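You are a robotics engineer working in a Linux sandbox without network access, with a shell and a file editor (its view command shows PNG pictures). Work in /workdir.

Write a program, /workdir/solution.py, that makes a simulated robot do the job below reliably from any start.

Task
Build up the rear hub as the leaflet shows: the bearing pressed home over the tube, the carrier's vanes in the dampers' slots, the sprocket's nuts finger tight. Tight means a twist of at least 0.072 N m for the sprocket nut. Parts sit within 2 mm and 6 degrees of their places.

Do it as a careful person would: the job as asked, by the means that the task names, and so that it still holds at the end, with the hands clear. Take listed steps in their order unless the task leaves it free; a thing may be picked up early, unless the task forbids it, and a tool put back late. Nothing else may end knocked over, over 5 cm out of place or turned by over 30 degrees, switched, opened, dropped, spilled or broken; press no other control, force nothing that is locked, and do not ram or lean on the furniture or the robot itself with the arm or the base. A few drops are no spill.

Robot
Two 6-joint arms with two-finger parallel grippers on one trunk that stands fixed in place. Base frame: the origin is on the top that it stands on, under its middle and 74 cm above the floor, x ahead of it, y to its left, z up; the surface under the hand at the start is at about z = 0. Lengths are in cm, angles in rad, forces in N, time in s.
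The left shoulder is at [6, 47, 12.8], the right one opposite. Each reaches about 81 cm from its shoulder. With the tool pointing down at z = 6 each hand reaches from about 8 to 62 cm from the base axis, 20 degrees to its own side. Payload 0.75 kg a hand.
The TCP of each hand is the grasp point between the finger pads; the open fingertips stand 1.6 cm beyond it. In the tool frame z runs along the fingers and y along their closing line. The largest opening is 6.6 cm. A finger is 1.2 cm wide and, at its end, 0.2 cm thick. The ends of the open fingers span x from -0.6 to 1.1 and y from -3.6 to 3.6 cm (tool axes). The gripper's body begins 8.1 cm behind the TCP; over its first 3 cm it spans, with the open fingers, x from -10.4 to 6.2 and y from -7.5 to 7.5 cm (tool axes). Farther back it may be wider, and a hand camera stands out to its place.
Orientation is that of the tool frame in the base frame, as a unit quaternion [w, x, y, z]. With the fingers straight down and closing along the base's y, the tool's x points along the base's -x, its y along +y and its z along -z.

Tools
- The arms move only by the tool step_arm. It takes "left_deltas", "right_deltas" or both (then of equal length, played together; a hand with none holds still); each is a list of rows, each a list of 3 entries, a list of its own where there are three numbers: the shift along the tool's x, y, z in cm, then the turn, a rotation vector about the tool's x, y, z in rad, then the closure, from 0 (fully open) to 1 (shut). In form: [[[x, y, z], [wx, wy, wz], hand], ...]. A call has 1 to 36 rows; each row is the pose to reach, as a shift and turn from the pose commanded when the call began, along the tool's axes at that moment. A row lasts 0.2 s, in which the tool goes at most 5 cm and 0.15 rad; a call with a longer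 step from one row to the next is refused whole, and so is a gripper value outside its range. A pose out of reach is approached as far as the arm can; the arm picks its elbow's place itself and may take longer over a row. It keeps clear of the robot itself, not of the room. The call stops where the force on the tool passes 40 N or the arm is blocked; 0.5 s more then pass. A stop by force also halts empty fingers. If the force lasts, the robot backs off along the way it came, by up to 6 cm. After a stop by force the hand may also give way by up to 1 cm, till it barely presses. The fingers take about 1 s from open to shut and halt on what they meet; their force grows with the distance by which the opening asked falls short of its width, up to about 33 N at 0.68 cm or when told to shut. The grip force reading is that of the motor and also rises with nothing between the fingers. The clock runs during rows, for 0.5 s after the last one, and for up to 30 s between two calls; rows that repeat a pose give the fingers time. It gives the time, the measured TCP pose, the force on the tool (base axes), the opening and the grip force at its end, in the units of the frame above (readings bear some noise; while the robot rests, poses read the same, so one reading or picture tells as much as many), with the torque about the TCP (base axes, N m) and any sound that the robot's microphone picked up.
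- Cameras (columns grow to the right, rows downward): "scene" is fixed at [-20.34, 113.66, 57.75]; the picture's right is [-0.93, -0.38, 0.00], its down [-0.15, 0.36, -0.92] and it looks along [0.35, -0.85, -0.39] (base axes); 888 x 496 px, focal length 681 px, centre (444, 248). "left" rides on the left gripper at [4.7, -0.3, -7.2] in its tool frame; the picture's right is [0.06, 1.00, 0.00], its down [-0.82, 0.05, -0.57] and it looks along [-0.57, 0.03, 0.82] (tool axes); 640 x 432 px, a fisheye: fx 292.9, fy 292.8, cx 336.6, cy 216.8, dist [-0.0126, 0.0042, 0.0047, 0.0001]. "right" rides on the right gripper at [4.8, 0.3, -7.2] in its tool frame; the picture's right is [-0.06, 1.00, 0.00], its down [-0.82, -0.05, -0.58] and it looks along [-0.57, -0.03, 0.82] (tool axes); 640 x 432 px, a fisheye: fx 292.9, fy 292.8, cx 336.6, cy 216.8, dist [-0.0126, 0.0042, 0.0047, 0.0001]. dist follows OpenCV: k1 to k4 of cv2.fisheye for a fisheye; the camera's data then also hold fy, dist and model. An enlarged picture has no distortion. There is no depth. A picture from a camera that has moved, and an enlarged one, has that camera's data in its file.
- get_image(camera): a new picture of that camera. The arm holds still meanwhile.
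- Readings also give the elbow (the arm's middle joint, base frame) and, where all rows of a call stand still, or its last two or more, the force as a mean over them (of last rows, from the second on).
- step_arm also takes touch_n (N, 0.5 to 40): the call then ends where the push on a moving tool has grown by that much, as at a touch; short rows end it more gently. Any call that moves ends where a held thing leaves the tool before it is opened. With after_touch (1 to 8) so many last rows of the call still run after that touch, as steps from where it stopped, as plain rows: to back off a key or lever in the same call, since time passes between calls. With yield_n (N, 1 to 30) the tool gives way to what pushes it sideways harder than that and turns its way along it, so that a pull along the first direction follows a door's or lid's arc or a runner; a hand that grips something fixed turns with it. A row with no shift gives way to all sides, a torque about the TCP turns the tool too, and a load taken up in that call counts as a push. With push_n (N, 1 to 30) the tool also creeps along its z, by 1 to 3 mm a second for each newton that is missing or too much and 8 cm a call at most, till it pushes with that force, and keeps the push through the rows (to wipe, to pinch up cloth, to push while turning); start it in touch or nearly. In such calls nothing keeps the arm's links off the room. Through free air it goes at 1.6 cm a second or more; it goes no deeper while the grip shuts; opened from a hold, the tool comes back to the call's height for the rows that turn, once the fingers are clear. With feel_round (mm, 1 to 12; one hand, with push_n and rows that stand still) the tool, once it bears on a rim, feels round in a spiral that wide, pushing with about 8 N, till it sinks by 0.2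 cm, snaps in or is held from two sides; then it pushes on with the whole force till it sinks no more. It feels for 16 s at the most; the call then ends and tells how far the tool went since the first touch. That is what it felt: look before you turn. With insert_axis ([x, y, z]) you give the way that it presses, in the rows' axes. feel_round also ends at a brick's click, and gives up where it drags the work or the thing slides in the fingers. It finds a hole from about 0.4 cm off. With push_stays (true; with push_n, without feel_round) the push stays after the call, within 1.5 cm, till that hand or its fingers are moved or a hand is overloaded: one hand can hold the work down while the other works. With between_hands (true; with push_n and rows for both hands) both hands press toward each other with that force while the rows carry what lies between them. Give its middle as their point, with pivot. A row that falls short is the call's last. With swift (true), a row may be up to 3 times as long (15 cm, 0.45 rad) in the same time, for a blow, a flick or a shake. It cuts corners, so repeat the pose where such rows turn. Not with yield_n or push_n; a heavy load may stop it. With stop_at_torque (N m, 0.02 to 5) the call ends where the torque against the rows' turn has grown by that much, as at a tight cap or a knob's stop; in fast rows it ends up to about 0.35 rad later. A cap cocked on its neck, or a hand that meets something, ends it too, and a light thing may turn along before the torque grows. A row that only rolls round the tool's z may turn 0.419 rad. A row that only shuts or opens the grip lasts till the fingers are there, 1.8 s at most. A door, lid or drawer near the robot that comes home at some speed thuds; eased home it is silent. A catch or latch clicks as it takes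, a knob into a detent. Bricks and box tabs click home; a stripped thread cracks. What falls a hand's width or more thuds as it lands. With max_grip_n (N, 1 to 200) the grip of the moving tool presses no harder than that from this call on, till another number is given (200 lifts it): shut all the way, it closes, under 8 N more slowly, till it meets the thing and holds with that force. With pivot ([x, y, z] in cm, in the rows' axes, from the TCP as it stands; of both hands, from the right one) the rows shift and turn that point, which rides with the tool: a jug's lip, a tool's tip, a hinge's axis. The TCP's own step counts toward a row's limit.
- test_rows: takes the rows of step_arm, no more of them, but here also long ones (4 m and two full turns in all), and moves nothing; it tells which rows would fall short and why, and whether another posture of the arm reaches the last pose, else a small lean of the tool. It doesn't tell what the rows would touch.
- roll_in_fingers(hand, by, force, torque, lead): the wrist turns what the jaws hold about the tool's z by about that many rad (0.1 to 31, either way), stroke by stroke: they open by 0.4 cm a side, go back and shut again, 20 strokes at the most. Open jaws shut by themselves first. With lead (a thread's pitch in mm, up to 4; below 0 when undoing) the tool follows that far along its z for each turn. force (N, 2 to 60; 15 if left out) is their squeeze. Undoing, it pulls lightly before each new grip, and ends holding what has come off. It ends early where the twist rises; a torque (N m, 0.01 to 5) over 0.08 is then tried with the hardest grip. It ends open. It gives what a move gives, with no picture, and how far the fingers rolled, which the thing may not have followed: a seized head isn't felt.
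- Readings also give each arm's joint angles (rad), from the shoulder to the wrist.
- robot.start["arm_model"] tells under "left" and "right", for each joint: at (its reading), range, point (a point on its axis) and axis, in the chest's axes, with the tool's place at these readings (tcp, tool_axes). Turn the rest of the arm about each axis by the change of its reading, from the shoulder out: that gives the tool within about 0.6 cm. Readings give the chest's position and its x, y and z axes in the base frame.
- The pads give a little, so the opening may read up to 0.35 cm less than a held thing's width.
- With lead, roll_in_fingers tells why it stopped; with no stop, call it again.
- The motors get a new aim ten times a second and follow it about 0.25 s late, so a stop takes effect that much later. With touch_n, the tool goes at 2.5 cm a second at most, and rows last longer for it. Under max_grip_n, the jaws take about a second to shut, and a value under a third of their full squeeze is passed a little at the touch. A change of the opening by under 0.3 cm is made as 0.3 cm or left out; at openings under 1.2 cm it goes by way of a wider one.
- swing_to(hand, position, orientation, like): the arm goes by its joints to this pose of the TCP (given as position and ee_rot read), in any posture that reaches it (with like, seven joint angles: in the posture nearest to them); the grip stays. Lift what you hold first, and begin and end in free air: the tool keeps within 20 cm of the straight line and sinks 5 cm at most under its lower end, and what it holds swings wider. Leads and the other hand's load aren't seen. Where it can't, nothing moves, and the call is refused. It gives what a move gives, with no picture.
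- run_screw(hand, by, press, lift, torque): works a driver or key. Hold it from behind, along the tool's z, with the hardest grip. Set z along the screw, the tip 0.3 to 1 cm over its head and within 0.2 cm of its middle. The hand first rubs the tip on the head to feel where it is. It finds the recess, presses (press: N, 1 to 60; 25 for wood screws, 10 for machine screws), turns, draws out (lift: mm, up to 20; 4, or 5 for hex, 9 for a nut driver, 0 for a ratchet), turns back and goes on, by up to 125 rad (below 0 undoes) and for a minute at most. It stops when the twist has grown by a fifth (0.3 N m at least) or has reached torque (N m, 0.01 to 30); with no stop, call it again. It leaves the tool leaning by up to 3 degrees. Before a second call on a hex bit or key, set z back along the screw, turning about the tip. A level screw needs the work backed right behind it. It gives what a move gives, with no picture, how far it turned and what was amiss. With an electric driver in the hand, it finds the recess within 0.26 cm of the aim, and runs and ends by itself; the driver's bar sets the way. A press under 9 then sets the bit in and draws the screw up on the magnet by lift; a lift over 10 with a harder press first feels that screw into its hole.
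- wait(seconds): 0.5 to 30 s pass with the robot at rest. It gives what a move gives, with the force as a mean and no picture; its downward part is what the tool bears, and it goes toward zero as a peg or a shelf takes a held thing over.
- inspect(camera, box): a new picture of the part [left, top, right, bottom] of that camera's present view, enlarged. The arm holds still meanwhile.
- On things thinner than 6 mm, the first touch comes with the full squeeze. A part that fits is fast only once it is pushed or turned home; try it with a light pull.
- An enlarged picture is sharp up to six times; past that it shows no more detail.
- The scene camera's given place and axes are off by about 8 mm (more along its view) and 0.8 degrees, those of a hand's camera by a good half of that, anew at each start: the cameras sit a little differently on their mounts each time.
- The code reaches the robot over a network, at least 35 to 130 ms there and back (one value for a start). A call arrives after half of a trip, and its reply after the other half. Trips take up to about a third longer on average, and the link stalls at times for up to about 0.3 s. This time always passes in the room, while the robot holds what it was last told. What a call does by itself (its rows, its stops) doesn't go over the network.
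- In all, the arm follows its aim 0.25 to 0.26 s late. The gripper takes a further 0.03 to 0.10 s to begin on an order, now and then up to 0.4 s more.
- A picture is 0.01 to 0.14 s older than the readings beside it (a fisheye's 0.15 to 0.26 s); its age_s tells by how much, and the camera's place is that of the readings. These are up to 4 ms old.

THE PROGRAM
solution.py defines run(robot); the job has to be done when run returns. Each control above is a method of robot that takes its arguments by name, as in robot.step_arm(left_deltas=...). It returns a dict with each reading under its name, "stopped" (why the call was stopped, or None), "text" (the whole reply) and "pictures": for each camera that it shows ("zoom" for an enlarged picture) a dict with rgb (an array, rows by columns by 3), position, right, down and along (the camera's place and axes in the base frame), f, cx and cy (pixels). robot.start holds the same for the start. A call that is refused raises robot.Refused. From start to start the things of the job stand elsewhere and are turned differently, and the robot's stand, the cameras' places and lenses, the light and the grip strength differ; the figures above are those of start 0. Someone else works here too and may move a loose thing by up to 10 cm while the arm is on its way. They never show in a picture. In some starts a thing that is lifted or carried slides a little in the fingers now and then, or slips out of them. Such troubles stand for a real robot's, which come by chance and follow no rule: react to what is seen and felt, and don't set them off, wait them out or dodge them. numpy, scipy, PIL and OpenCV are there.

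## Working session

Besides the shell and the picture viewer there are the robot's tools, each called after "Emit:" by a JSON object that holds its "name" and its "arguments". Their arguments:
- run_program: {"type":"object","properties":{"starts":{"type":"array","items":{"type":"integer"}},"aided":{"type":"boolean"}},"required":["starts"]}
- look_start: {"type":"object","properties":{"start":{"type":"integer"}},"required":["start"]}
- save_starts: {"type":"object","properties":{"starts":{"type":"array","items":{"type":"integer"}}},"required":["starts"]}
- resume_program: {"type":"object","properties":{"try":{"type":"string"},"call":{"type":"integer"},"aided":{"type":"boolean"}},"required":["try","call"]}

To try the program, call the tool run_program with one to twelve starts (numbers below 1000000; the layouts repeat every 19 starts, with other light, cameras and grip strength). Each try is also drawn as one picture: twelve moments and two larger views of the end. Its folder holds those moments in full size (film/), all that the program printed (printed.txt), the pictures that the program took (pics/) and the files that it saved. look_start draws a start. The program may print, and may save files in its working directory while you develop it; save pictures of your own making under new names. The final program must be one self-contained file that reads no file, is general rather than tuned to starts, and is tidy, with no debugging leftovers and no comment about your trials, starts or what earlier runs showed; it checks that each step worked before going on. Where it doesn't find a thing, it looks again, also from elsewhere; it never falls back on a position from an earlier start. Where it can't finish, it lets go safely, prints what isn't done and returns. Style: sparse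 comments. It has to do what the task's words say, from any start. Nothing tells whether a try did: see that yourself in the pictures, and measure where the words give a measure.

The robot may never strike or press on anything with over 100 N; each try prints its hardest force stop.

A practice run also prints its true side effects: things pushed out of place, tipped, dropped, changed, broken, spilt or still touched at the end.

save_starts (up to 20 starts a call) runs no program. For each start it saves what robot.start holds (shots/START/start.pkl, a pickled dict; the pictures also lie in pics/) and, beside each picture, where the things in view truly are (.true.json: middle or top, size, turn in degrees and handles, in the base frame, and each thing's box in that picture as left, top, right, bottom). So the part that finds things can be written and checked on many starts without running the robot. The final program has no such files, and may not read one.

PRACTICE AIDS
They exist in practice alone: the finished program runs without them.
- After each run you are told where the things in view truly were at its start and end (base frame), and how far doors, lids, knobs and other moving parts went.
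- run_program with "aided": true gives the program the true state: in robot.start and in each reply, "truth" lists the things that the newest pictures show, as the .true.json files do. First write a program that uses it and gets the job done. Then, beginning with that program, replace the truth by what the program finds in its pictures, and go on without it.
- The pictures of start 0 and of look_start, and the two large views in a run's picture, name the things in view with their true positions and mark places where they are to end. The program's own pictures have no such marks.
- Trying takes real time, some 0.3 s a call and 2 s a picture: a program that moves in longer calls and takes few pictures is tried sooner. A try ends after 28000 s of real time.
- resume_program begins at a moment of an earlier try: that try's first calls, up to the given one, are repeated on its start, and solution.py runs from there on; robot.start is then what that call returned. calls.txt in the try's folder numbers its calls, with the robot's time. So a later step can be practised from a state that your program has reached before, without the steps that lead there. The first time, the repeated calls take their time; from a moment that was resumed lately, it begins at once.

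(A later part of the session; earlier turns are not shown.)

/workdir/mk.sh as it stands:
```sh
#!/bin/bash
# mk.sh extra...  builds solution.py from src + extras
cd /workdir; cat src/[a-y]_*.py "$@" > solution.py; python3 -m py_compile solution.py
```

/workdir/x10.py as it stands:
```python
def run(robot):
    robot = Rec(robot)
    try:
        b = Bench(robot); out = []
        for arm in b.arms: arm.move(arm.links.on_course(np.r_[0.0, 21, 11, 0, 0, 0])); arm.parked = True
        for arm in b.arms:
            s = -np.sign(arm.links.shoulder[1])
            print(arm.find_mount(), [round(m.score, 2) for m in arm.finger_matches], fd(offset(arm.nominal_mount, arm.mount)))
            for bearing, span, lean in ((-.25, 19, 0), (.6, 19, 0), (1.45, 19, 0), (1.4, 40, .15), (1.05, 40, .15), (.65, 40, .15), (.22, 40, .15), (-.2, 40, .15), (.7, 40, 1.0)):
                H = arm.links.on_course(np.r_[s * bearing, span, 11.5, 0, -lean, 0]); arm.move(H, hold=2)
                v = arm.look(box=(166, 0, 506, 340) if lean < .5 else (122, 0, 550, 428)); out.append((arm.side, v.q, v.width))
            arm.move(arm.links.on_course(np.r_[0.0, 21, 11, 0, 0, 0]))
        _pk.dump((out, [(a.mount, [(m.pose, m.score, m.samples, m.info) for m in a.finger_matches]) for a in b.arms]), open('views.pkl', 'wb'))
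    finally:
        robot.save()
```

View /workdir/tmp/m.png

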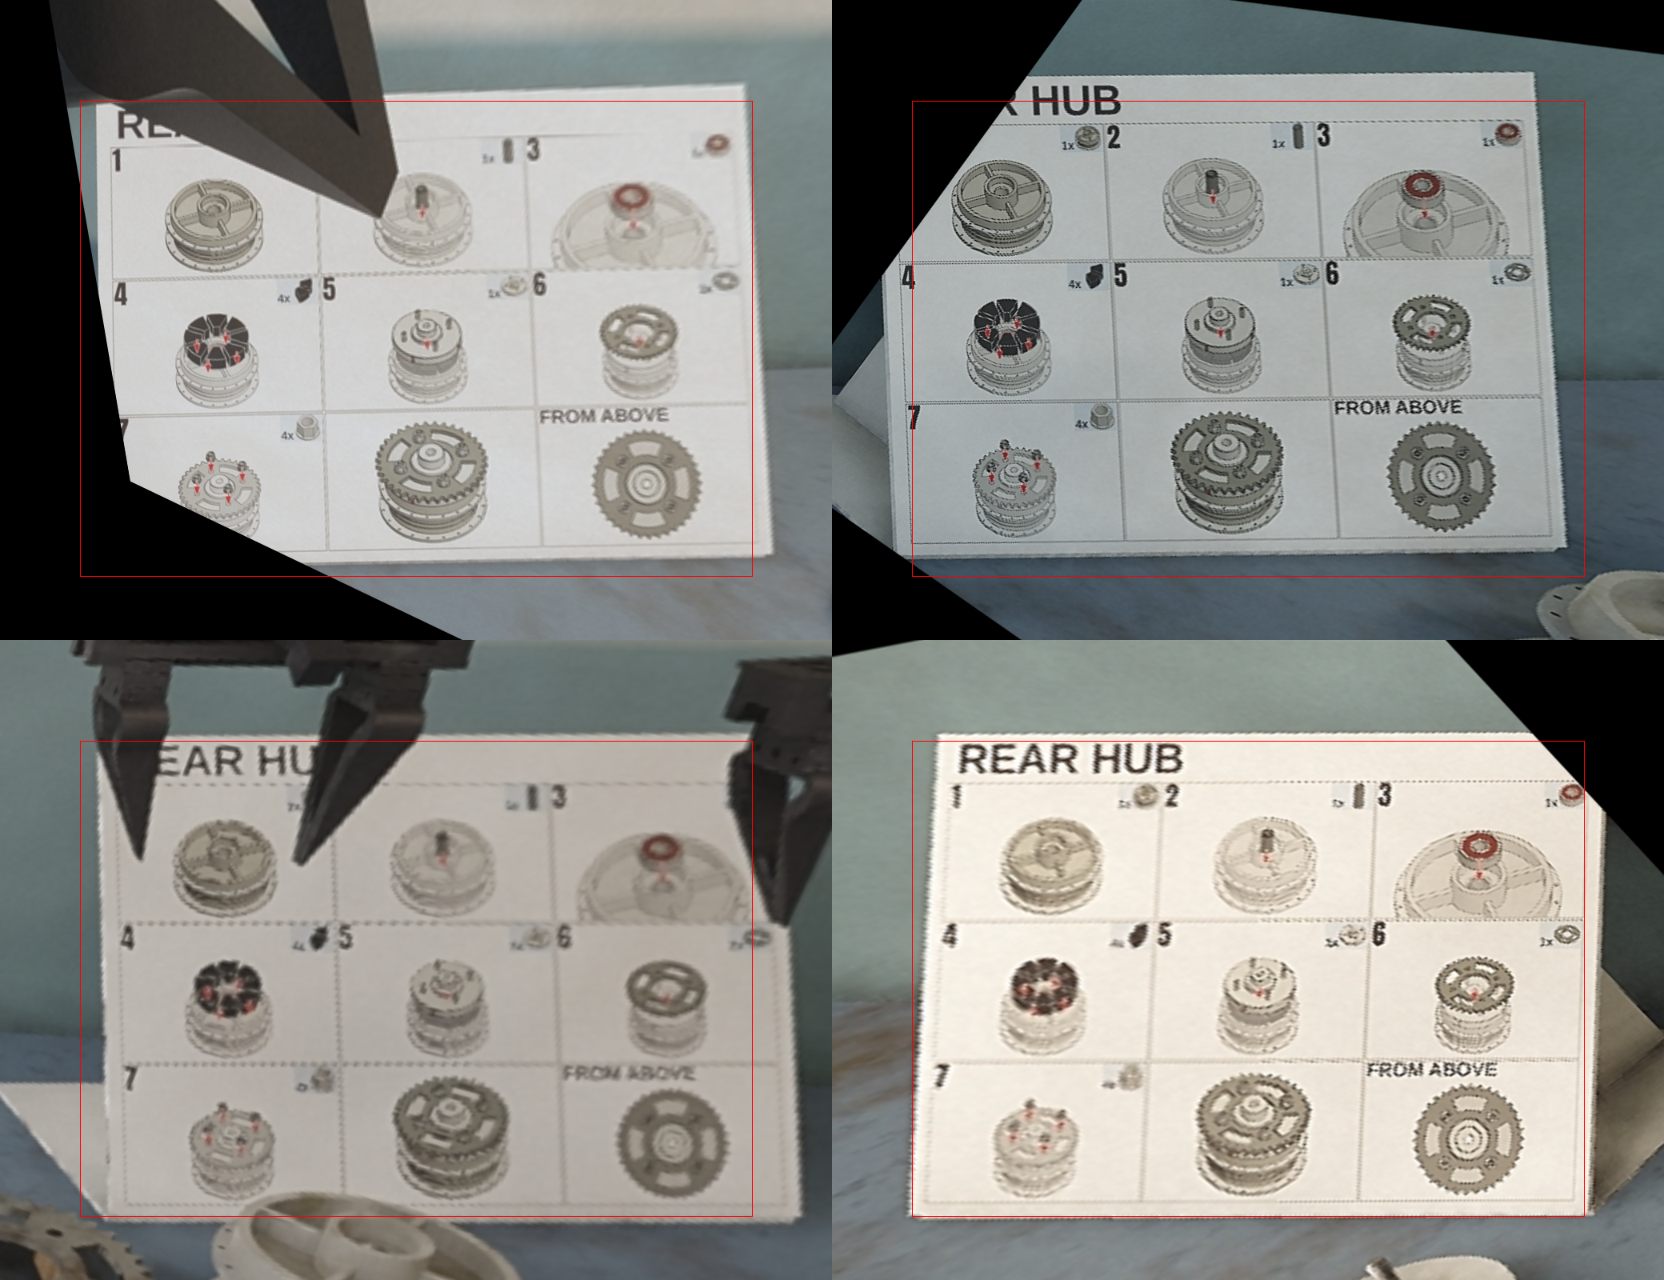

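```bash
cd /workdir
sed -i 's/(-.25, 19, 0), (.6, 19, 0), (1.45, 19, 0), (1.4, 40, .15), (1.05, 40, .15), (.65, 40, .15), (.22, 40, .15), (-.2, 40, .15), (.7, 40, 1.0)/(.72, 30, .9), (1.45, 21, 0), (.7, 21, 0), (-.05, 21, 0), (-.05, 40, .1), (.35, 42, .1), (.72, 42, .1), (1.08, 42, .1), (1.42, 40, .05)/; s/box=(166, 0, 506, 340)/box=(176, 0, 496, 320)/' x10.py; ./mk.sh devrobot.py x10.py
```

```text
(no output)
```

Emit:
{"name": "run_program", "arguments": {"starts": [190,191,192,193,194,195,196,197,198,199], "aided": true}}

```text
start 190: the program ran to its end; ended at 75 s after 52 calls; force stops 0; side effects: none; picture: runs/024_start190/film.png
truly, at the start (base frame, cm): rear wheel hub middle [18.5, 12.8, 3.5], turned -74.0 degrees; distance tube middle [13.0, -8.7, 2.4], turned -28.0 degrees; rubber damper middle [33.8, 3.6, 1.2], turned 88.0 degrees; rubber damper middle [43.1, -25.4, 1.2], turned -170.0 degrees; rubber damper middle [20.3, -9.3, 1.2], turned -175.0 degrees; rubber damper middle [19.3, -19.1, 1.2], turned 21.0 degrees; sprocket carrier middle [34.4, -8.1, 2.3], turned 16.0 degrees; rear sprocket middle [34.5, 31.0, 2.5], turned -90.0 degrees; wheel bearing middle [12.2, -0.6, 0.6], turned 30.0 degrees; sprocket nut middle [40.8, 13.2, 0.5], turned -57.0 degrees; sprocket nut middle [24.0, 36.5, 0.5], turned 72.0 degrees; sprocket nut middle [26.9, 26.0, 0.5], turned 120.0 degrees; sprocket nut middle [41.7, 22.3, 0.5], turned 8.0 degrees; leaflet middle [57.9, 3.1, 13.3], turned -96.0 degrees
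truly, at the end (base frame, cm): rear wheel hub middle [18.5, 12.8, 3.5], turned -74.0 degrees; distance tube middle [13.0, -8.7, 2.4], turned -28.0 degrees; rubber damper middle [33.8, 3.6, 1.2], turned 88.0 degrees; rubber damper middle [43.1, -25.4, 1.2], turned -170.0 degrees; rubber damper middle [20.3, -9.3, 1.2], turned -175.0 degrees; rubber damper middle [19.3, -19.1, 1.2], turned 21.0 degrees; sprocket carrier middle [34.4, -8.1, 2.3], turned 16.0 degrees; rear sprocket middle [34.5, 31.0, 2.5], turned -90.0 degrees; wheel bearing middle [12.2, -0.6, 0.6], turned 30.0 degrees; sprocket nut middle [40.8, 13.2, 0.5], turned -57.0 degrees; sprocket nut middle [24.0, 36.5, 0.5], turned 72.0 degrees; sprocket nut middle [26.9, 26.0, 0.5], turned 120.0 degrees; sprocket nut middle [41.7, 22.3, 0.5], turned 8.0 degrees
True [0.97, 0.99, 0.99] [0.53 -0.13 -0.08 deg | 0.12 -0.10 -0.32]
True [0.95, 0.97, 0.93] [0.30 -0.51 0.04 deg | 0.23 -0.16 0.32]

start 191: the program ran to its end; ended at 74 s after 52 calls; force stops 0; side effects: none; picture: runs/024_start191/film.png
truly, at the start (base frame, cm): rear wheel hub middle [29.2, 9.0, 3.5], turned -88.0 degrees; distance tube middle [15.8, 1.5, 2.4], turned -160.0 degrees; rubber damper middle [10.2, -20.0, 1.2], turned -155.0 degrees; rubber damper middle [7.1, -9.9, 1.2], turned 23.0 degrees; rubber damper middle [42.2, -19.3, 1.2], turned -36.0 degrees; rubber damper middle [35.6, -28.7, 1.2], turned -87.0 degrees; sprocket carrier middle [27.7, -12.7, 2.3], turned -77.0 degrees; rear sprocket middle [29.5, 26.0, 2.5], turned -90.0 degrees; wheel bearing middle [19.6, -34.3, 0.6], turned -117.0 degrees; sprocket nut middle [8.4, 32.2, 0.5], turned -35.0 degrees; sprocket nut middle [10.9, 8.5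, 0.5], turned 78.0 degrees; sprocket nut middle [19.9, 36.7, 0.5], turned -11.0 degrees
truly, at the end (base frame, cm): rear wheel hub middle [29.2, 9.0, 3.5], turned -88.0 degrees; distance tube middle [15.8, 1.5, 2.4], turned -160.0 degrees; rubber damper middle [10.2, -20.0, 1.2], turned -155.0 degrees; rubber damper middle [7.1, -9.9, 1.2], turned 23.0 degrees; rubber damper middle [42.2, -19.3, 1.2], turned -36.0 degrees; rubber damper middle [35.6, -28.7, 1.2], turned -87.0 degrees; sprocket carrier middle [27.7, -12.7, 2.3], turned -77.0 degrees; rear sprocket middle [29.5, 26.0, 2.5], turned -90.0 degrees; wheel bearing middle [19.6, -34.3, 0.6], turned -117.0 degrees; sprocket nut middle [8.4, 32.2, 0.5], turned -35.0 degrees; sprocket nut middle [7.0, 5.1, 0.5], turned 94.0 degrees; sprocket nut middle [10.9, 8.5, 0.5], turned 78.0 degrees; sprocket nut middle [19.9, 36.7, 0.5], turned -11.0 degrees
True [0.97, 0.99, 0.97] [0.17 0.24 -0.18 deg | -0.05 0.05 0.54]
True [0.97, 0.99, 0.87] [-0.48 -0.21 0.05 deg | 0.23 0.11 -1.02]

start 192: the program ran to its end; ended at 73 s after 52 calls; force stops 0; side effects: none; picture: runs/024_start192/film.png
truly, at the start (base frame, cm): rear wheel hub middle [30.7, -7.5, 3.5], turned -89.0 degrees; distance tube middle [40.2, -21.7, 2.4], turned 91.0 degrees; rubber damper middle [13.8, 1.3, 1.2], turned -133.0 degrees; rubber damper middle [31.7, -27.0, 1.2], turned 114.0 degrees; rubber damper middle [43.7, -15.1, 1.2], turned -17.0 degrees; sprocket carrier middle [50.5, -38.1, 2.3], turned -155.0 degrees; rear sprocket middle [34.5, 21.0, 2.5], turned -90.0 degrees; wheel bearing middle [14.1, 10.5, 0.6], turned 68.0 degrees; sprocket nut middle [39.9, 7.5, 0.5], turned 57.0 degrees; sprocket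 nut middle [33.4, 7.9, 0.5], turned 147.0 degrees; sprocket nut middle [47.6, 1.0, 0.5], turned -96.0 degrees; sprocket nut middle [8.2, 24.8, 0.5], turned 106.0 degrees; leaflet middle [61.7, 4.4, 13.3], turned -87.0 degrees
truly, at the end (base frame, cm): rear wheel hub middle [30.7, -7.5, 3.5], turned -89.0 degrees; distance tube middle [40.2, -21.7, 2.4], turned 91.0 degrees; rubber damper middle [13.8, 1.3, 1.2], turned -133.0 degrees; rubber damper middle [6.7, -14.9, 1.2], turned 125.0 degrees; rubber damper middle [31.7, -27.0, 1.2], turned 114.0 degrees; rubber damper middle [43.7, -15.1, 1.2], turned -17.0 degrees; sprocket carrier middle [50.5, -38.1, 2.3], turned -155.0 degrees; rear sprocket middle [34.5, 21.0, 2.5], turned -90.0 degrees; wheel bearing middle [14.1, 10.5, 0.6], turned 68.0 degrees; sprocket nut middle [39.9, 7.5, 0.5], turned 57.0 degrees; sprocket nut middle [33.4, 7.9, 0.5], turned 147.0 degrees; sprocket nut middle [47.6, 1.0, 0.5], turned -96.0 degrees; sprocket nut middle [8.2, 24.8, 0.5], turned 106.0 degrees
True [0.95, 0.99, 0.95] [0.25 -0.54 -0.16 deg | -0.29 -0.57 0.23]
True [0.96, 0.99, 0.96] [-0.02 -0.06 -0.34 deg | -0.33 -0.12 0.79]

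start 193: the program ran to its end; ended at 74 s after 52 calls; force stops 0; side effects: none; picture: runs/024_start193/film.png
truly, at the start (base frame, cm): rear wheel hub middle [38.1, -6.7, 3.5], turned -86.0 degrees; distance tube middle [18.9, -40.2, 2.4], turned -139.0 degrees; rubber damper middle [21.2, -12.0, 1.2], turned 30.0 degrees; rubber damper middle [13.7, -27.3, 1.2], turned -137.0 degrees; rubber damper middle [32.1, -44.4, 1.2], turned 145.0 degrees; rubber damper middle [43.1, -42.6, 1.2], turned -24.0 degrees; sprocket carrier middle [32.1, -26.4, 2.3], turned -88.0 degrees; rear sprocket middle [34.5, 11.0, 2.5], turned -90.0 degrees; wheel bearing middle [20.4, 7.0, 0.6], turned -113.0 degrees; sprocket nut middle [44.0, 12.6, 0.5], turned 75.0 degrees; sprocket nut middle [18.7, -4.5, 0.5], turned 8.0 degrees; sprocket nut middle [14.1, -17.6, 0.5], turned 151.0 degrees; sprocket nut middle [36.5, 23.5, 0.5], turned -96.0 degrees; leaflet middle [57.5, -12.7, 13.3], turned -92.0 degrees
truly, at the end (base frame, cm): rear wheel hub middle [38.1, -6.7, 3.5], turned -86.0 degrees; distance tube middle [18.9, -40.2, 2.4], turned -139.0 degrees; rubber damper middle [21.2, -12.0, 1.2], turned 30.0 degrees; rubber damper middle [13.7, -27.3, 1.2], turned -137.0 degrees; rubber damper middle [32.1, -44.4, 1.2], turned 145.0 degrees; rubber damper middle [43.1, -42.6, 1.2], turned -24.0 degrees; sprocket carrier middle [32.1, -26.4, 2.3], turned -88.0 degrees; rear sprocket middle [34.5, 11.0, 2.5], turned -90.0 degrees; wheel bearing middle [20.4, 7.0, 0.6], turned -113.0 degrees; sprocket nut middle [44.0, 12.6, 0.5], turned 75.0 degrees; sprocket nut middle [18.7, -4.5, 0.5], turned 8.0 degrees; sprocket nut middle [14.1, -17.6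, 0.5], turned 151.0 degrees; sprocket nut middle [36.5, 23.5, 0.5], turned -96.0 degrees
True [0.95, 0.86, 1.0] [0.26 0.45 0.05 deg | 0.07 0.18 0.57]
True [0.93, 0.94, 0.97] [-0.53 -0.45 -0.22 deg | -0.05 0.01 0.20]

start 194: the program ran to its end; ended at 74 s after 52 calls; force stops 0; side effects: none; picture: runs/024_start194/film.png
truly, at the start (base frame, cm): rear wheel hub middle [43.4, 1.9, 3.5], turned -154.0 degrees; distance tube middle [8.3, 10.1, 2.4], turned 143.0 degrees; rubber damper middle [28.1, -5.4, 1.2], turned 37.0 degrees; rubber damper middle [28.7, -18.8, 1.2], turned -175.0 degrees; rubber damper middle [41.0, -38.3, 1.2], turned 133.0 degrees; rubber damper middle [25.7, -30.7, 1.2], turned 82.0 degrees; sprocket carrier middle [43.2, -19.5, 2.3], turned -14.0 degrees; rear sprocket middle [39.5, 26.0, 2.5], turned -90.0 degrees; wheel bearing middle [29.0, 11.3, 0.6], turned 64.0 degrees; sprocket nut middle [19.5, -7.3, 0.5], turned -149.0 degrees; sprocket nut middle [22.6, 7.7, 0.5], turned -40.0 degrees; sprocket nut middle [25.4, 24.9, 0.5], turned 107.0 degrees; sprocket nut middle [39.9, 17.8, 0.5], turned 20.0 degrees; leaflet middle [67.4, 11.6, 13.3], turned -90.0 degrees
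truly, at the end (base frame, cm): rear wheel hub middle [43.4, 1.9, 3.5], turned -154.0 degrees; distance tube middle [8.3, 10.1, 2.4], turned 143.0 degrees; rubber damper middle [28.1, -5.4, 1.2], turned 37.0 degrees; rubber damper middle [28.7, -18.8, 1.2], turned -175.0 degrees; rubber damper middle [41.0, -38.3, 1.2], turned 133.0 degrees; rubber damper middle [25.7, -30.7, 1.2], turned 82.0 degrees; sprocket carrier middle [43.2, -19.5, 2.3], turned -14.0 degrees; rear sprocket middle [39.5, 26.0, 2.5], turned -90.0 degrees; wheel bearing middle [29.0, 11.3, 0.6], turned 64.0 degrees; sprocket nut middle [19.5, -7.3, 0.5], turned -149.0 degrees; sprocket nut middle [22.6, 7.7, 0.5], turned -40.0 degrees; sprocket nut middle [25.4, 24.9, 0.5], turned 107.0 degrees; sprocket nut middle [39.9, 17.8, 0.5], turned 20.0 degrees
True [0.97, 0.99, 0.97] [-0.25 -0.12 -0.27 deg | 0.05 0.09 0.04]
True [0.95, 0.92, 0.96] [-0.02 -0.42 -0.07 deg | 0.30 0.23 0.86]

start 195: the program ran to its end; ended at 74 s after 52 calls; force stops 0; side effects: none; picture: runs/024_start195/film.png
truly, at the start (base frame, cm): rear wheel hub middle [42.1, 8.0, 3.5], turned -161.0 degrees; distance tube middle [21.5, -24.0, 2.4], turned 156.0 degrees; rubber damper middle [16.3, 2.7, 1.2], turned -168.0 degrees; rubber damper middle [37.4, -42.3, 1.2], turned -5.0 degrees; rubber damper middle [47.2, -35.5, 1.2], turned -52.0 degrees; rubber damper middle [49.2, -15.6, 1.2], turned -177.0 degrees; sprocket carrier middle [34.2, -12.4, 2.3], turned -57.0 degrees; rear sprocket middle [39.5, 26.0, 2.5], turned -90.0 degrees; wheel bearing middle [27.4, 16.5, 0.6], turned 37.0 degrees; sprocket nut middle [19.4, -13.0, 0.5], turned 132.0 degrees; sprocket nut middle [46.8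, 27.9, 0.5], turned 0.0 degrees; sprocket nut middle [26.5, 6.7, 0.5], turned 64.0 degrees; sprocket nut middle [29.2, 39.2, 0.5], turned -6.0 degrees; leaflet middle [66.1, 8.1, 13.3], turned -91.0 degrees
truly, at the end (base frame, cm): rear wheel hub middle [42.1, 8.0, 3.5], turned -161.0 degrees; distance tube middle [21.5, -24.0, 2.4], turned 156.0 degrees; rubber damper middle [16.3, 2.7, 1.2], turned -168.0 degrees; rubber damper middle [37.4, -42.3, 1.2], turned -5.0 degrees; rubber damper middle [47.2, -35.5, 1.2], turned -52.0 degrees; rubber damper middle [49.2, -15.6, 1.2], turned -177.0 degrees; sprocket carrier middle [34.2, -12.4, 2.3], turned -57.0 degrees; rear sprocket middle [39.5, 26.0, 2.5], turned -90.0 degrees; wheel bearing middle [27.4, 16.5, 0.6], turned 37.0 degrees; sprocket nut middle [19.4, -13.0, 0.5], turned 132.0 degrees; sprocket nut middle [46.8, 27.9, 0.5], turned 0.0 degrees; sprocket nut middle [26.5, 6.7, 0.5], turned 64.0 degrees; sprocket nut middle [29.2, 39.2, 0.5], turned -6.0 degrees
True [0.97, 0.99, 0.97] [-0.34 0.29 -0.23 deg | -0.33 0.12 -0.18]
True [0.96, 0.87, 0.83] [0.43 0.18 0.53 deg | 0.32 0.17 0.29]

start 196: the program ran to its end; ended at 74 s after 52 calls; force stops 0; side effects: none; picture: runs/024_start196/film.png
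truly, at the start (base frame, cm): rear wheel hub middle [27.5, 6.0, 3.5], turned -80.0 degrees; distance tube middle [20.5, -8.3, 2.4], turned 4.0 degrees; rubber damper middle [28.7, -28.6, 1.2], turned 147.0 degrees; rubber damper middle [13.2, -29.7, 1.2], turned 88.0 degrees; rubber damper middle [48.9, -26.6, 1.2], turned -113.0 degrees; rubber damper middle [7.7, -12.3, 1.2], turned -134.0 degrees; sprocket carrier middle [39.5, -11.8, 2.3], turned -77.0 degrees; rear sprocket middle [34.5, 26.0, 2.5], turned -90.0 degrees; wheel bearing middle [43.5, -34.9, 0.6], turned 125.0 degrees; sprocket nut middle [20.1, 33.7, 0.5], turned 14.0 degrees; sprocket nut middle [36.4, 18.5, 0.5], turned -49.0 degrees; sprocket nut middle [11.3, -3.9, 0.5], turned 103.0 degrees; sprocket nut middle [10.6, 20.2, 0.5], turned 57.0 degrees; leaflet middle [59.6, 13.6, 13.3], turned -93.0 degrees
truly, at the end (base frame, cm): rear wheel hub middle [27.5, 6.0, 3.5], turned -80.0 degrees; distance tube middle [20.5, -8.3, 2.4], turned 4.0 degrees; rubber damper middle [28.7, -28.6, 1.2], turned 147.0 degrees; rubber damper middle [13.2, -29.7, 1.2], turned 88.0 degrees; rubber damper middle [48.9, -26.6, 1.2], turned -113.0 degrees; rubber damper middle [7.7, -12.3, 1.2], turned -134.0 degrees; sprocket carrier middle [39.5, -11.8, 2.3], turned -77.0 degrees; rear sprocket middle [34.5, 26.0, 2.5], turned -90.0 degrees; wheel bearing middle [43.5, -34.9, 0.6], turned 125.0 degrees; sprocket nut middle [20.1, 33.7, 0.5], turned 14.0 degrees; sprocket nut middle [36.4, 18.5, 0.5], turned -49.0 degrees; sprocket nut middle [11.3, -3.9, 0.5], turned 103.0 degrees; sprocket nut middle [10.6, 20.2, 0.5], turned 57.0 degrees
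True [0.98, 0.98, 0.98] [-0.17 -0.01 -0.25 deg | 0.48 0.13 -1.42]
True [0.97, 0.99, 0.91] [0.04 0.06 -0.02 deg | 0.27 -0.56 -0.81]

start 197: the program ran to its end; ended at 72 s after 52 calls; force stops 0; side effects: none; picture: runs/024_start197/film.png
truly, at the start (base frame, cm): rear wheel hub middle [31.5, 12.1, 3.5], turned -71.0 degrees; distance tube middle [7.2, 12.3, 2.4], turned -3.0 degrees; rubber damper middle [14.5, -18.0, 1.2], turned -50.0 degrees; rubber damper middle [50.5, -15.1, 1.2], turned 37.0 degrees; rubber damper middle [56.8, -25.9, 1.2], turned 18.0 degrees; rubber damper middle [18.1, -36.9, 1.2], turned -88.0 degrees; sprocket carrier middle [32.3, -10.5, 2.3], turned -88.0 degrees; rear sprocket middle [34.5, 31.0, 2.5], turned -90.0 degrees; wheel bearing middle [6.6, 7.2, 0.6], turned 117.0 degrees; sprocket nut middle [4.9, 17.5, 0.5], turned 12.0 degrees; sprocket nut middle [27.8, 42.8, 0.5], turned 68.0 degrees; sprocket nut middle [17.3, 11.0, 0.5], turned 19.0 degrees; sprocket nut middle [10.6, 28.4, 0.5], turned 24.0 degrees; leaflet middle [57.0, 19.0, 13.3], turned -89.0 degrees
truly, at the end (base frame, cm): rear wheel hub middle [31.5, 12.1, 3.5], turned -71.0 degrees; distance tube middle [7.2, 12.3, 2.4], turned -3.0 degrees; rubber damper middle [14.5, -18.0, 1.2], turned -50.0 degrees; rubber damper middle [50.5, -15.1, 1.2], turned 37.0 degrees; rubber damper middle [56.8, -25.9, 1.2], turned 18.0 degrees; rubber damper middle [18.1, -36.9, 1.2], turned -88.0 degrees; sprocket carrier middle [32.3, -10.5, 2.3], turned -88.0 degrees; rear sprocket middle [34.5, 31.0, 2.5], turned -90.0 degrees; wheel bearing middle [6.6, 7.2, 0.6], turned 117.0 degrees; sprocket nut middle [4.9, 17.5, 0.5],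 turned 12.0 degrees; sprocket nut middle [27.8, 42.8, 0.5], turned 68.0 degrees; sprocket nut middle [17.3, 11.0, 0.5], turned 19.0 degrees; sprocket nut middle [10.6, 28.4, 0.5], turned 24.0 degrees; leaflet middle [57.0, 19.0, 13.3], turned -89.0 degrees
True [0.94, 0.98, 0.99] [0.58 -0.06 -0.07 deg | 0.03 -0.62 0.54]
True [0.94, 0.81, 0.85] [0.18 0.03 -0.11 deg | -0.14 0.43 1.00]

start 198: the program ran to its end; ended at 74 s after 52 calls; force stops 0; side effects: none; picture: runs/024_start198/film.png
truly, at the start (base frame, cm): rear wheel hub middle [33.0, -6.3, 3.5], turned -82.0 degrees; distance tube middle [21.2, 2.0, 2.4], turned -167.0 degrees; rubber damper middle [29.3, -32.6, 1.2], turned -91.0 degrees; rubber damper middle [23.2, -23.6, 1.2], turned 171.0 degrees; rubber damper middle [13.7, -33.1, 1.2], turned 68.0 degrees; rubber damper middle [38.7, -39.8, 1.2], turned 38.0 degrees; sprocket carrier middle [45.4, -25.4, 2.3], turned -109.0 degrees; rear sprocket middle [39.5, 16.0, 2.5], turned -90.0 degrees; wheel bearing middle [13.4, 0.2, 0.6], turned 23.0 degrees; sprocket nut middle [10.2, -9.2, 0.5], turned 97.0 degrees; sprocket nut middle [17.6, 14.7, 0.5], turned 24.0 degrees; sprocket nut middle [29.4, 12.0, 0.5], turned 153.0 degrees; sprocket nut middle [32.5, 26.6, 0.5], turned 32.0 degrees; leaflet middle [66.0, -6.4, 13.3], turned -89.0 degrees
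truly, at the end (base frame, cm): rear wheel hub middle [33.0, -6.3, 3.5], turned -82.0 degrees; distance tube middle [21.2, 2.0, 2.4], turned -167.0 degrees; rubber damper middle [29.3, -32.6, 1.2], turned -91.0 degrees; rubber damper middle [23.2, -23.6, 1.2], turned 171.0 degrees; rubber damper middle [13.7, -33.1, 1.2], turned 68.0 degrees; rubber damper middle [38.7, -39.8, 1.2], turned 38.0 degrees; sprocket carrier middle [45.4, -25.4, 2.3], turned -109.0 degrees; rear sprocket middle [39.5, 16.0, 2.5], turned -90.0 degrees; wheel bearing middle [13.4, 0.2, 0.6], turned 23.0 degrees; sprocket nut middle [10.2, -9.2, 0.5], turned 97.0 degrees; sprocket nut middle [17.6, 14.7, 0.5], turned 24.0 degrees; sprocket nut middle [29.4, 12.0, 0.5], turned 153.0 degrees; sprocket nut middle [32.5, 26.6, 0.5], turned 32.0 degrees
True [0.97, 0.99, 0.98] [0.35 0.30 0.66 deg | 0.06 -0.21 0.67]
True [0.96, 0.97, 0.99] [0.15 -0.69 -0.32 deg | -0.47 0.46 0.02]

start 199: the program ran to its end; ended at 74 s after 52 calls; force stops 0; side effects: none; picture: runs/024_start199/film.png
truly, at the start (base frame, cm): rear wheel hub middle [30.5, -5.0, 3.5], turned -80.0 degrees; distance tube middle [23.4, -25.2, 2.4], turned 53.0 degrees; rubber damper middle [11.3, -25.2, 1.2], turned -97.0 degrees; rubber damper middle [41.7, -48.6, 1.2], turned 30.0 degrees; rubber damper middle [46.7, -0.8, 1.2], turned 32.0 degrees; rubber damper middle [25.1, -44.7, 1.2], turned -112.0 degrees; sprocket carrier middle [35.2, -26.0, 2.3], turned 45.0 degrees; rear sprocket middle [39.5, 16.0, 2.5], turned -90.0 degrees; wheel bearing middle [42.5, -40.6, 0.6], turned 166.0 degrees; sprocket nut middle [31.1, 30.3, 0.5], turned 79.0 degrees; sprocket nut middle [48.8, 20.2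, 0.5], turned 105.0 degrees; sprocket nut middle [11.2, 19.5, 0.5], turned -33.0 degrees; sprocket nut middle [49.4, 6.2, 0.5], turned -89.0 degrees; leaflet middle [63.2, -5.6, 13.3], turned -95.0 degrees
truly, at the end (base frame, cm): rear wheel hub middle [30.5, -5.0, 3.5], turned -80.0 degrees; distance tube middle [23.4, -25.2, 2.4], turned 53.0 degrees; rubber damper middle [11.3, -25.2, 1.2], turned -97.0 degrees; rubber damper middle [41.7, -48.6, 1.2], turned 30.0 degrees; rubber damper middle [46.7, -0.8, 1.2], turned 32.0 degrees; rubber damper middle [25.1, -44.7, 1.2], turned -112.0 degrees; sprocket carrier middle [35.2, -26.0, 2.3], turned 45.0 degrees; rear sprocket middle [39.5, 16.0, 2.5], turned -90.0 degrees; wheel bearing middle [42.5, -40.6, 0.6], turned 166.0 degrees; sprocket nut middle [31.1, 30.3, 0.5], turned 79.0 degrees; sprocket nut middle [48.8, 20.2, 0.5], turned 105.0 degrees; sprocket nut middle [11.2, 19.5, 0.5], turned -33.0 degrees; sprocket nut middle [49.4, 6.2, 0.5], turned -89.0 degrees
True [0.97, 0.99, 0.96] [-0.09 0.14 -0.28 deg | 0.11 0.13 0.06]
True [0.94, 0.99, 0.99] [-0.14 0.14 0.20 deg | 0.35 0.02 0.06]
```

```bash
cd /workdir && ls -la && ls src && wc -l src/*.py *.py
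```

```text
total 244
drwxr-xr-x  9 agent agent  4096 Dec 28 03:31 .
drwxr-xr-x 22 root  root   4096 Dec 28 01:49 ..
drwxr-xr-x  2 agent agent  4096 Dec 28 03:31 __pycache__
-rw-r--r--  1 agent agent  1225 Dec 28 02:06 c1.py
-rw-r--r--  1 agent agent   298 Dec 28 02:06 c2.py
-rw-r--r--  1 agent agent  2716 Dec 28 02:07 c3.py
-rw-r--r--  1 agent agent   837 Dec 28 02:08 c4.py
-rw-r--r--  1 agent agent  2191 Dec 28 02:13 c5.py
-rw-r--r--  1 agent agent  1119 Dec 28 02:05 dev.py
-rw-r--r--  1 agent agent  1409 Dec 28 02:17 devrobot.py
-rw-r--r--  1 agent agent   886 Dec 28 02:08 f1.py
-rw-r--r--  1 agent agent   596 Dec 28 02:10 f2.py
-rw-r--r--  1 agent agent   655 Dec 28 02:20 f3.py
-rw-r--r--  1 agent agent   836 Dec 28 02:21 f4.py
-rw-r--r--  1 agent agent   795 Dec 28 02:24 f5.py
-rw-r--r--  1 agent agent   651 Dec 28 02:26 f6.py
-rw-r--r--  1 agent agent   792 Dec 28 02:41 f7.py
-rw-r--r--  1 agent agent   826 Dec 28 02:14 lay.py
-rw-r--r--  1 agent agent   330 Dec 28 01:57 m1.py
-rw-r--r--  1 agent agent  1805 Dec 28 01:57 m2.py
-rw-r--r--  1 agent agent  4681 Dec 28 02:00 m3.py
-rw-r--r--  1 agent agent  5441 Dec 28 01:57 meas.py
-rwxr-xr-x  1 agent agent   153 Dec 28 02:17 mk.sh
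-rw-r--r--  1 agent agent   798 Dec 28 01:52 mont.py
drwxr-xr-x  2 agent agent  4096 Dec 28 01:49 pics
drwxr-xr-x 46 agent agent  4096 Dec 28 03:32 runs
drwxr-xr-x 21 agent agent  4096 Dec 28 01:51 shots
-rw-r--r--  1 agent agent 40817 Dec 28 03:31 solution.py
drwxr-xr-x  2 agent agent  4096 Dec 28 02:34 src
drwxr-xr-x  3 agent agent  4096 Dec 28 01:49 start0
-rw-r--r--  1 agent agent   476 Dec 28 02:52 t1.py
-rw-r--r--  1 agent agent   848 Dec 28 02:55 t2.py
-rw-r--r--  1 agent agent  1135 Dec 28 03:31 t3.py
drwxr-xr-x  2 agent agent  4096 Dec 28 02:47 tmp
-rw-r--r--  1 agent agent   822 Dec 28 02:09 x1.py
-rw-r--r--  1 agent agent  1051 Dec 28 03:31 x10.py
-rw-r--r--  1 agent agent  4055 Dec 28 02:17 x2.py
-rw-r--r--  1 agent agent  2359 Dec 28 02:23 x2a.py
-rw-r--r--  1 agent agent  1191 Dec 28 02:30 x3.py
-rw-r--r--  1 agent agent  5986 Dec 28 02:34 x4.py
-rw-r--r--  1 agent agent  4264 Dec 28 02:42 x4a.py
-rw-r--r--  1 agent agent  2962 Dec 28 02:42 x5.py
-rw-r--r--  1 agent agent  2054 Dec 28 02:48 x6.py
-rw-r--r--  1 agent agent  2288 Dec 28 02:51 x7.py
-rw-r--r--  1 agent agent  1341 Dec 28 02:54 x8.py
-rw-r--r--  1 agent agent  1822 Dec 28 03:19 x9.py
-rw-r--r--  1 agent agent  2614 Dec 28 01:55 xlib.py
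a_geom.py
b_view.py
c_kin.py
d_arm.py
e_cal.py
h_bench.py
   215 src/a_geom.py
   147 src/b_view.py
    85 src/c_kin.py
   150 src/d_arm.py
    48 src/e_cal.py
   191 src/h_bench.py
    19 c1.py
     7 c2.py
    51 c3.py
    12 c4.py
    33 c5.py
    21 dev.py
    28 devrobot.py
    15 f1.py
    10 f2.py
    13 f3.py
    13 f4.py
    12 f5.py
    10 f6.py
    17 f7.py
    16 lay.py
     6 m1.py
    23 m2.py
    72 m3.py
    98 meas.py
    16 mont.py
   879 solution.py
     8 t1.py
    10 t2.py
    19 t3.py
    21 x1.py
    15 x10.py
    64 x2.py
    37 x2a.py
    20 x3.py
    86 x4.py
    62 x4a.py
    42 x5.py
    28 x6.py
    31 x7.py
    23 x8.py
    26 x9.py
    54 xlib.py
  2753 total
```

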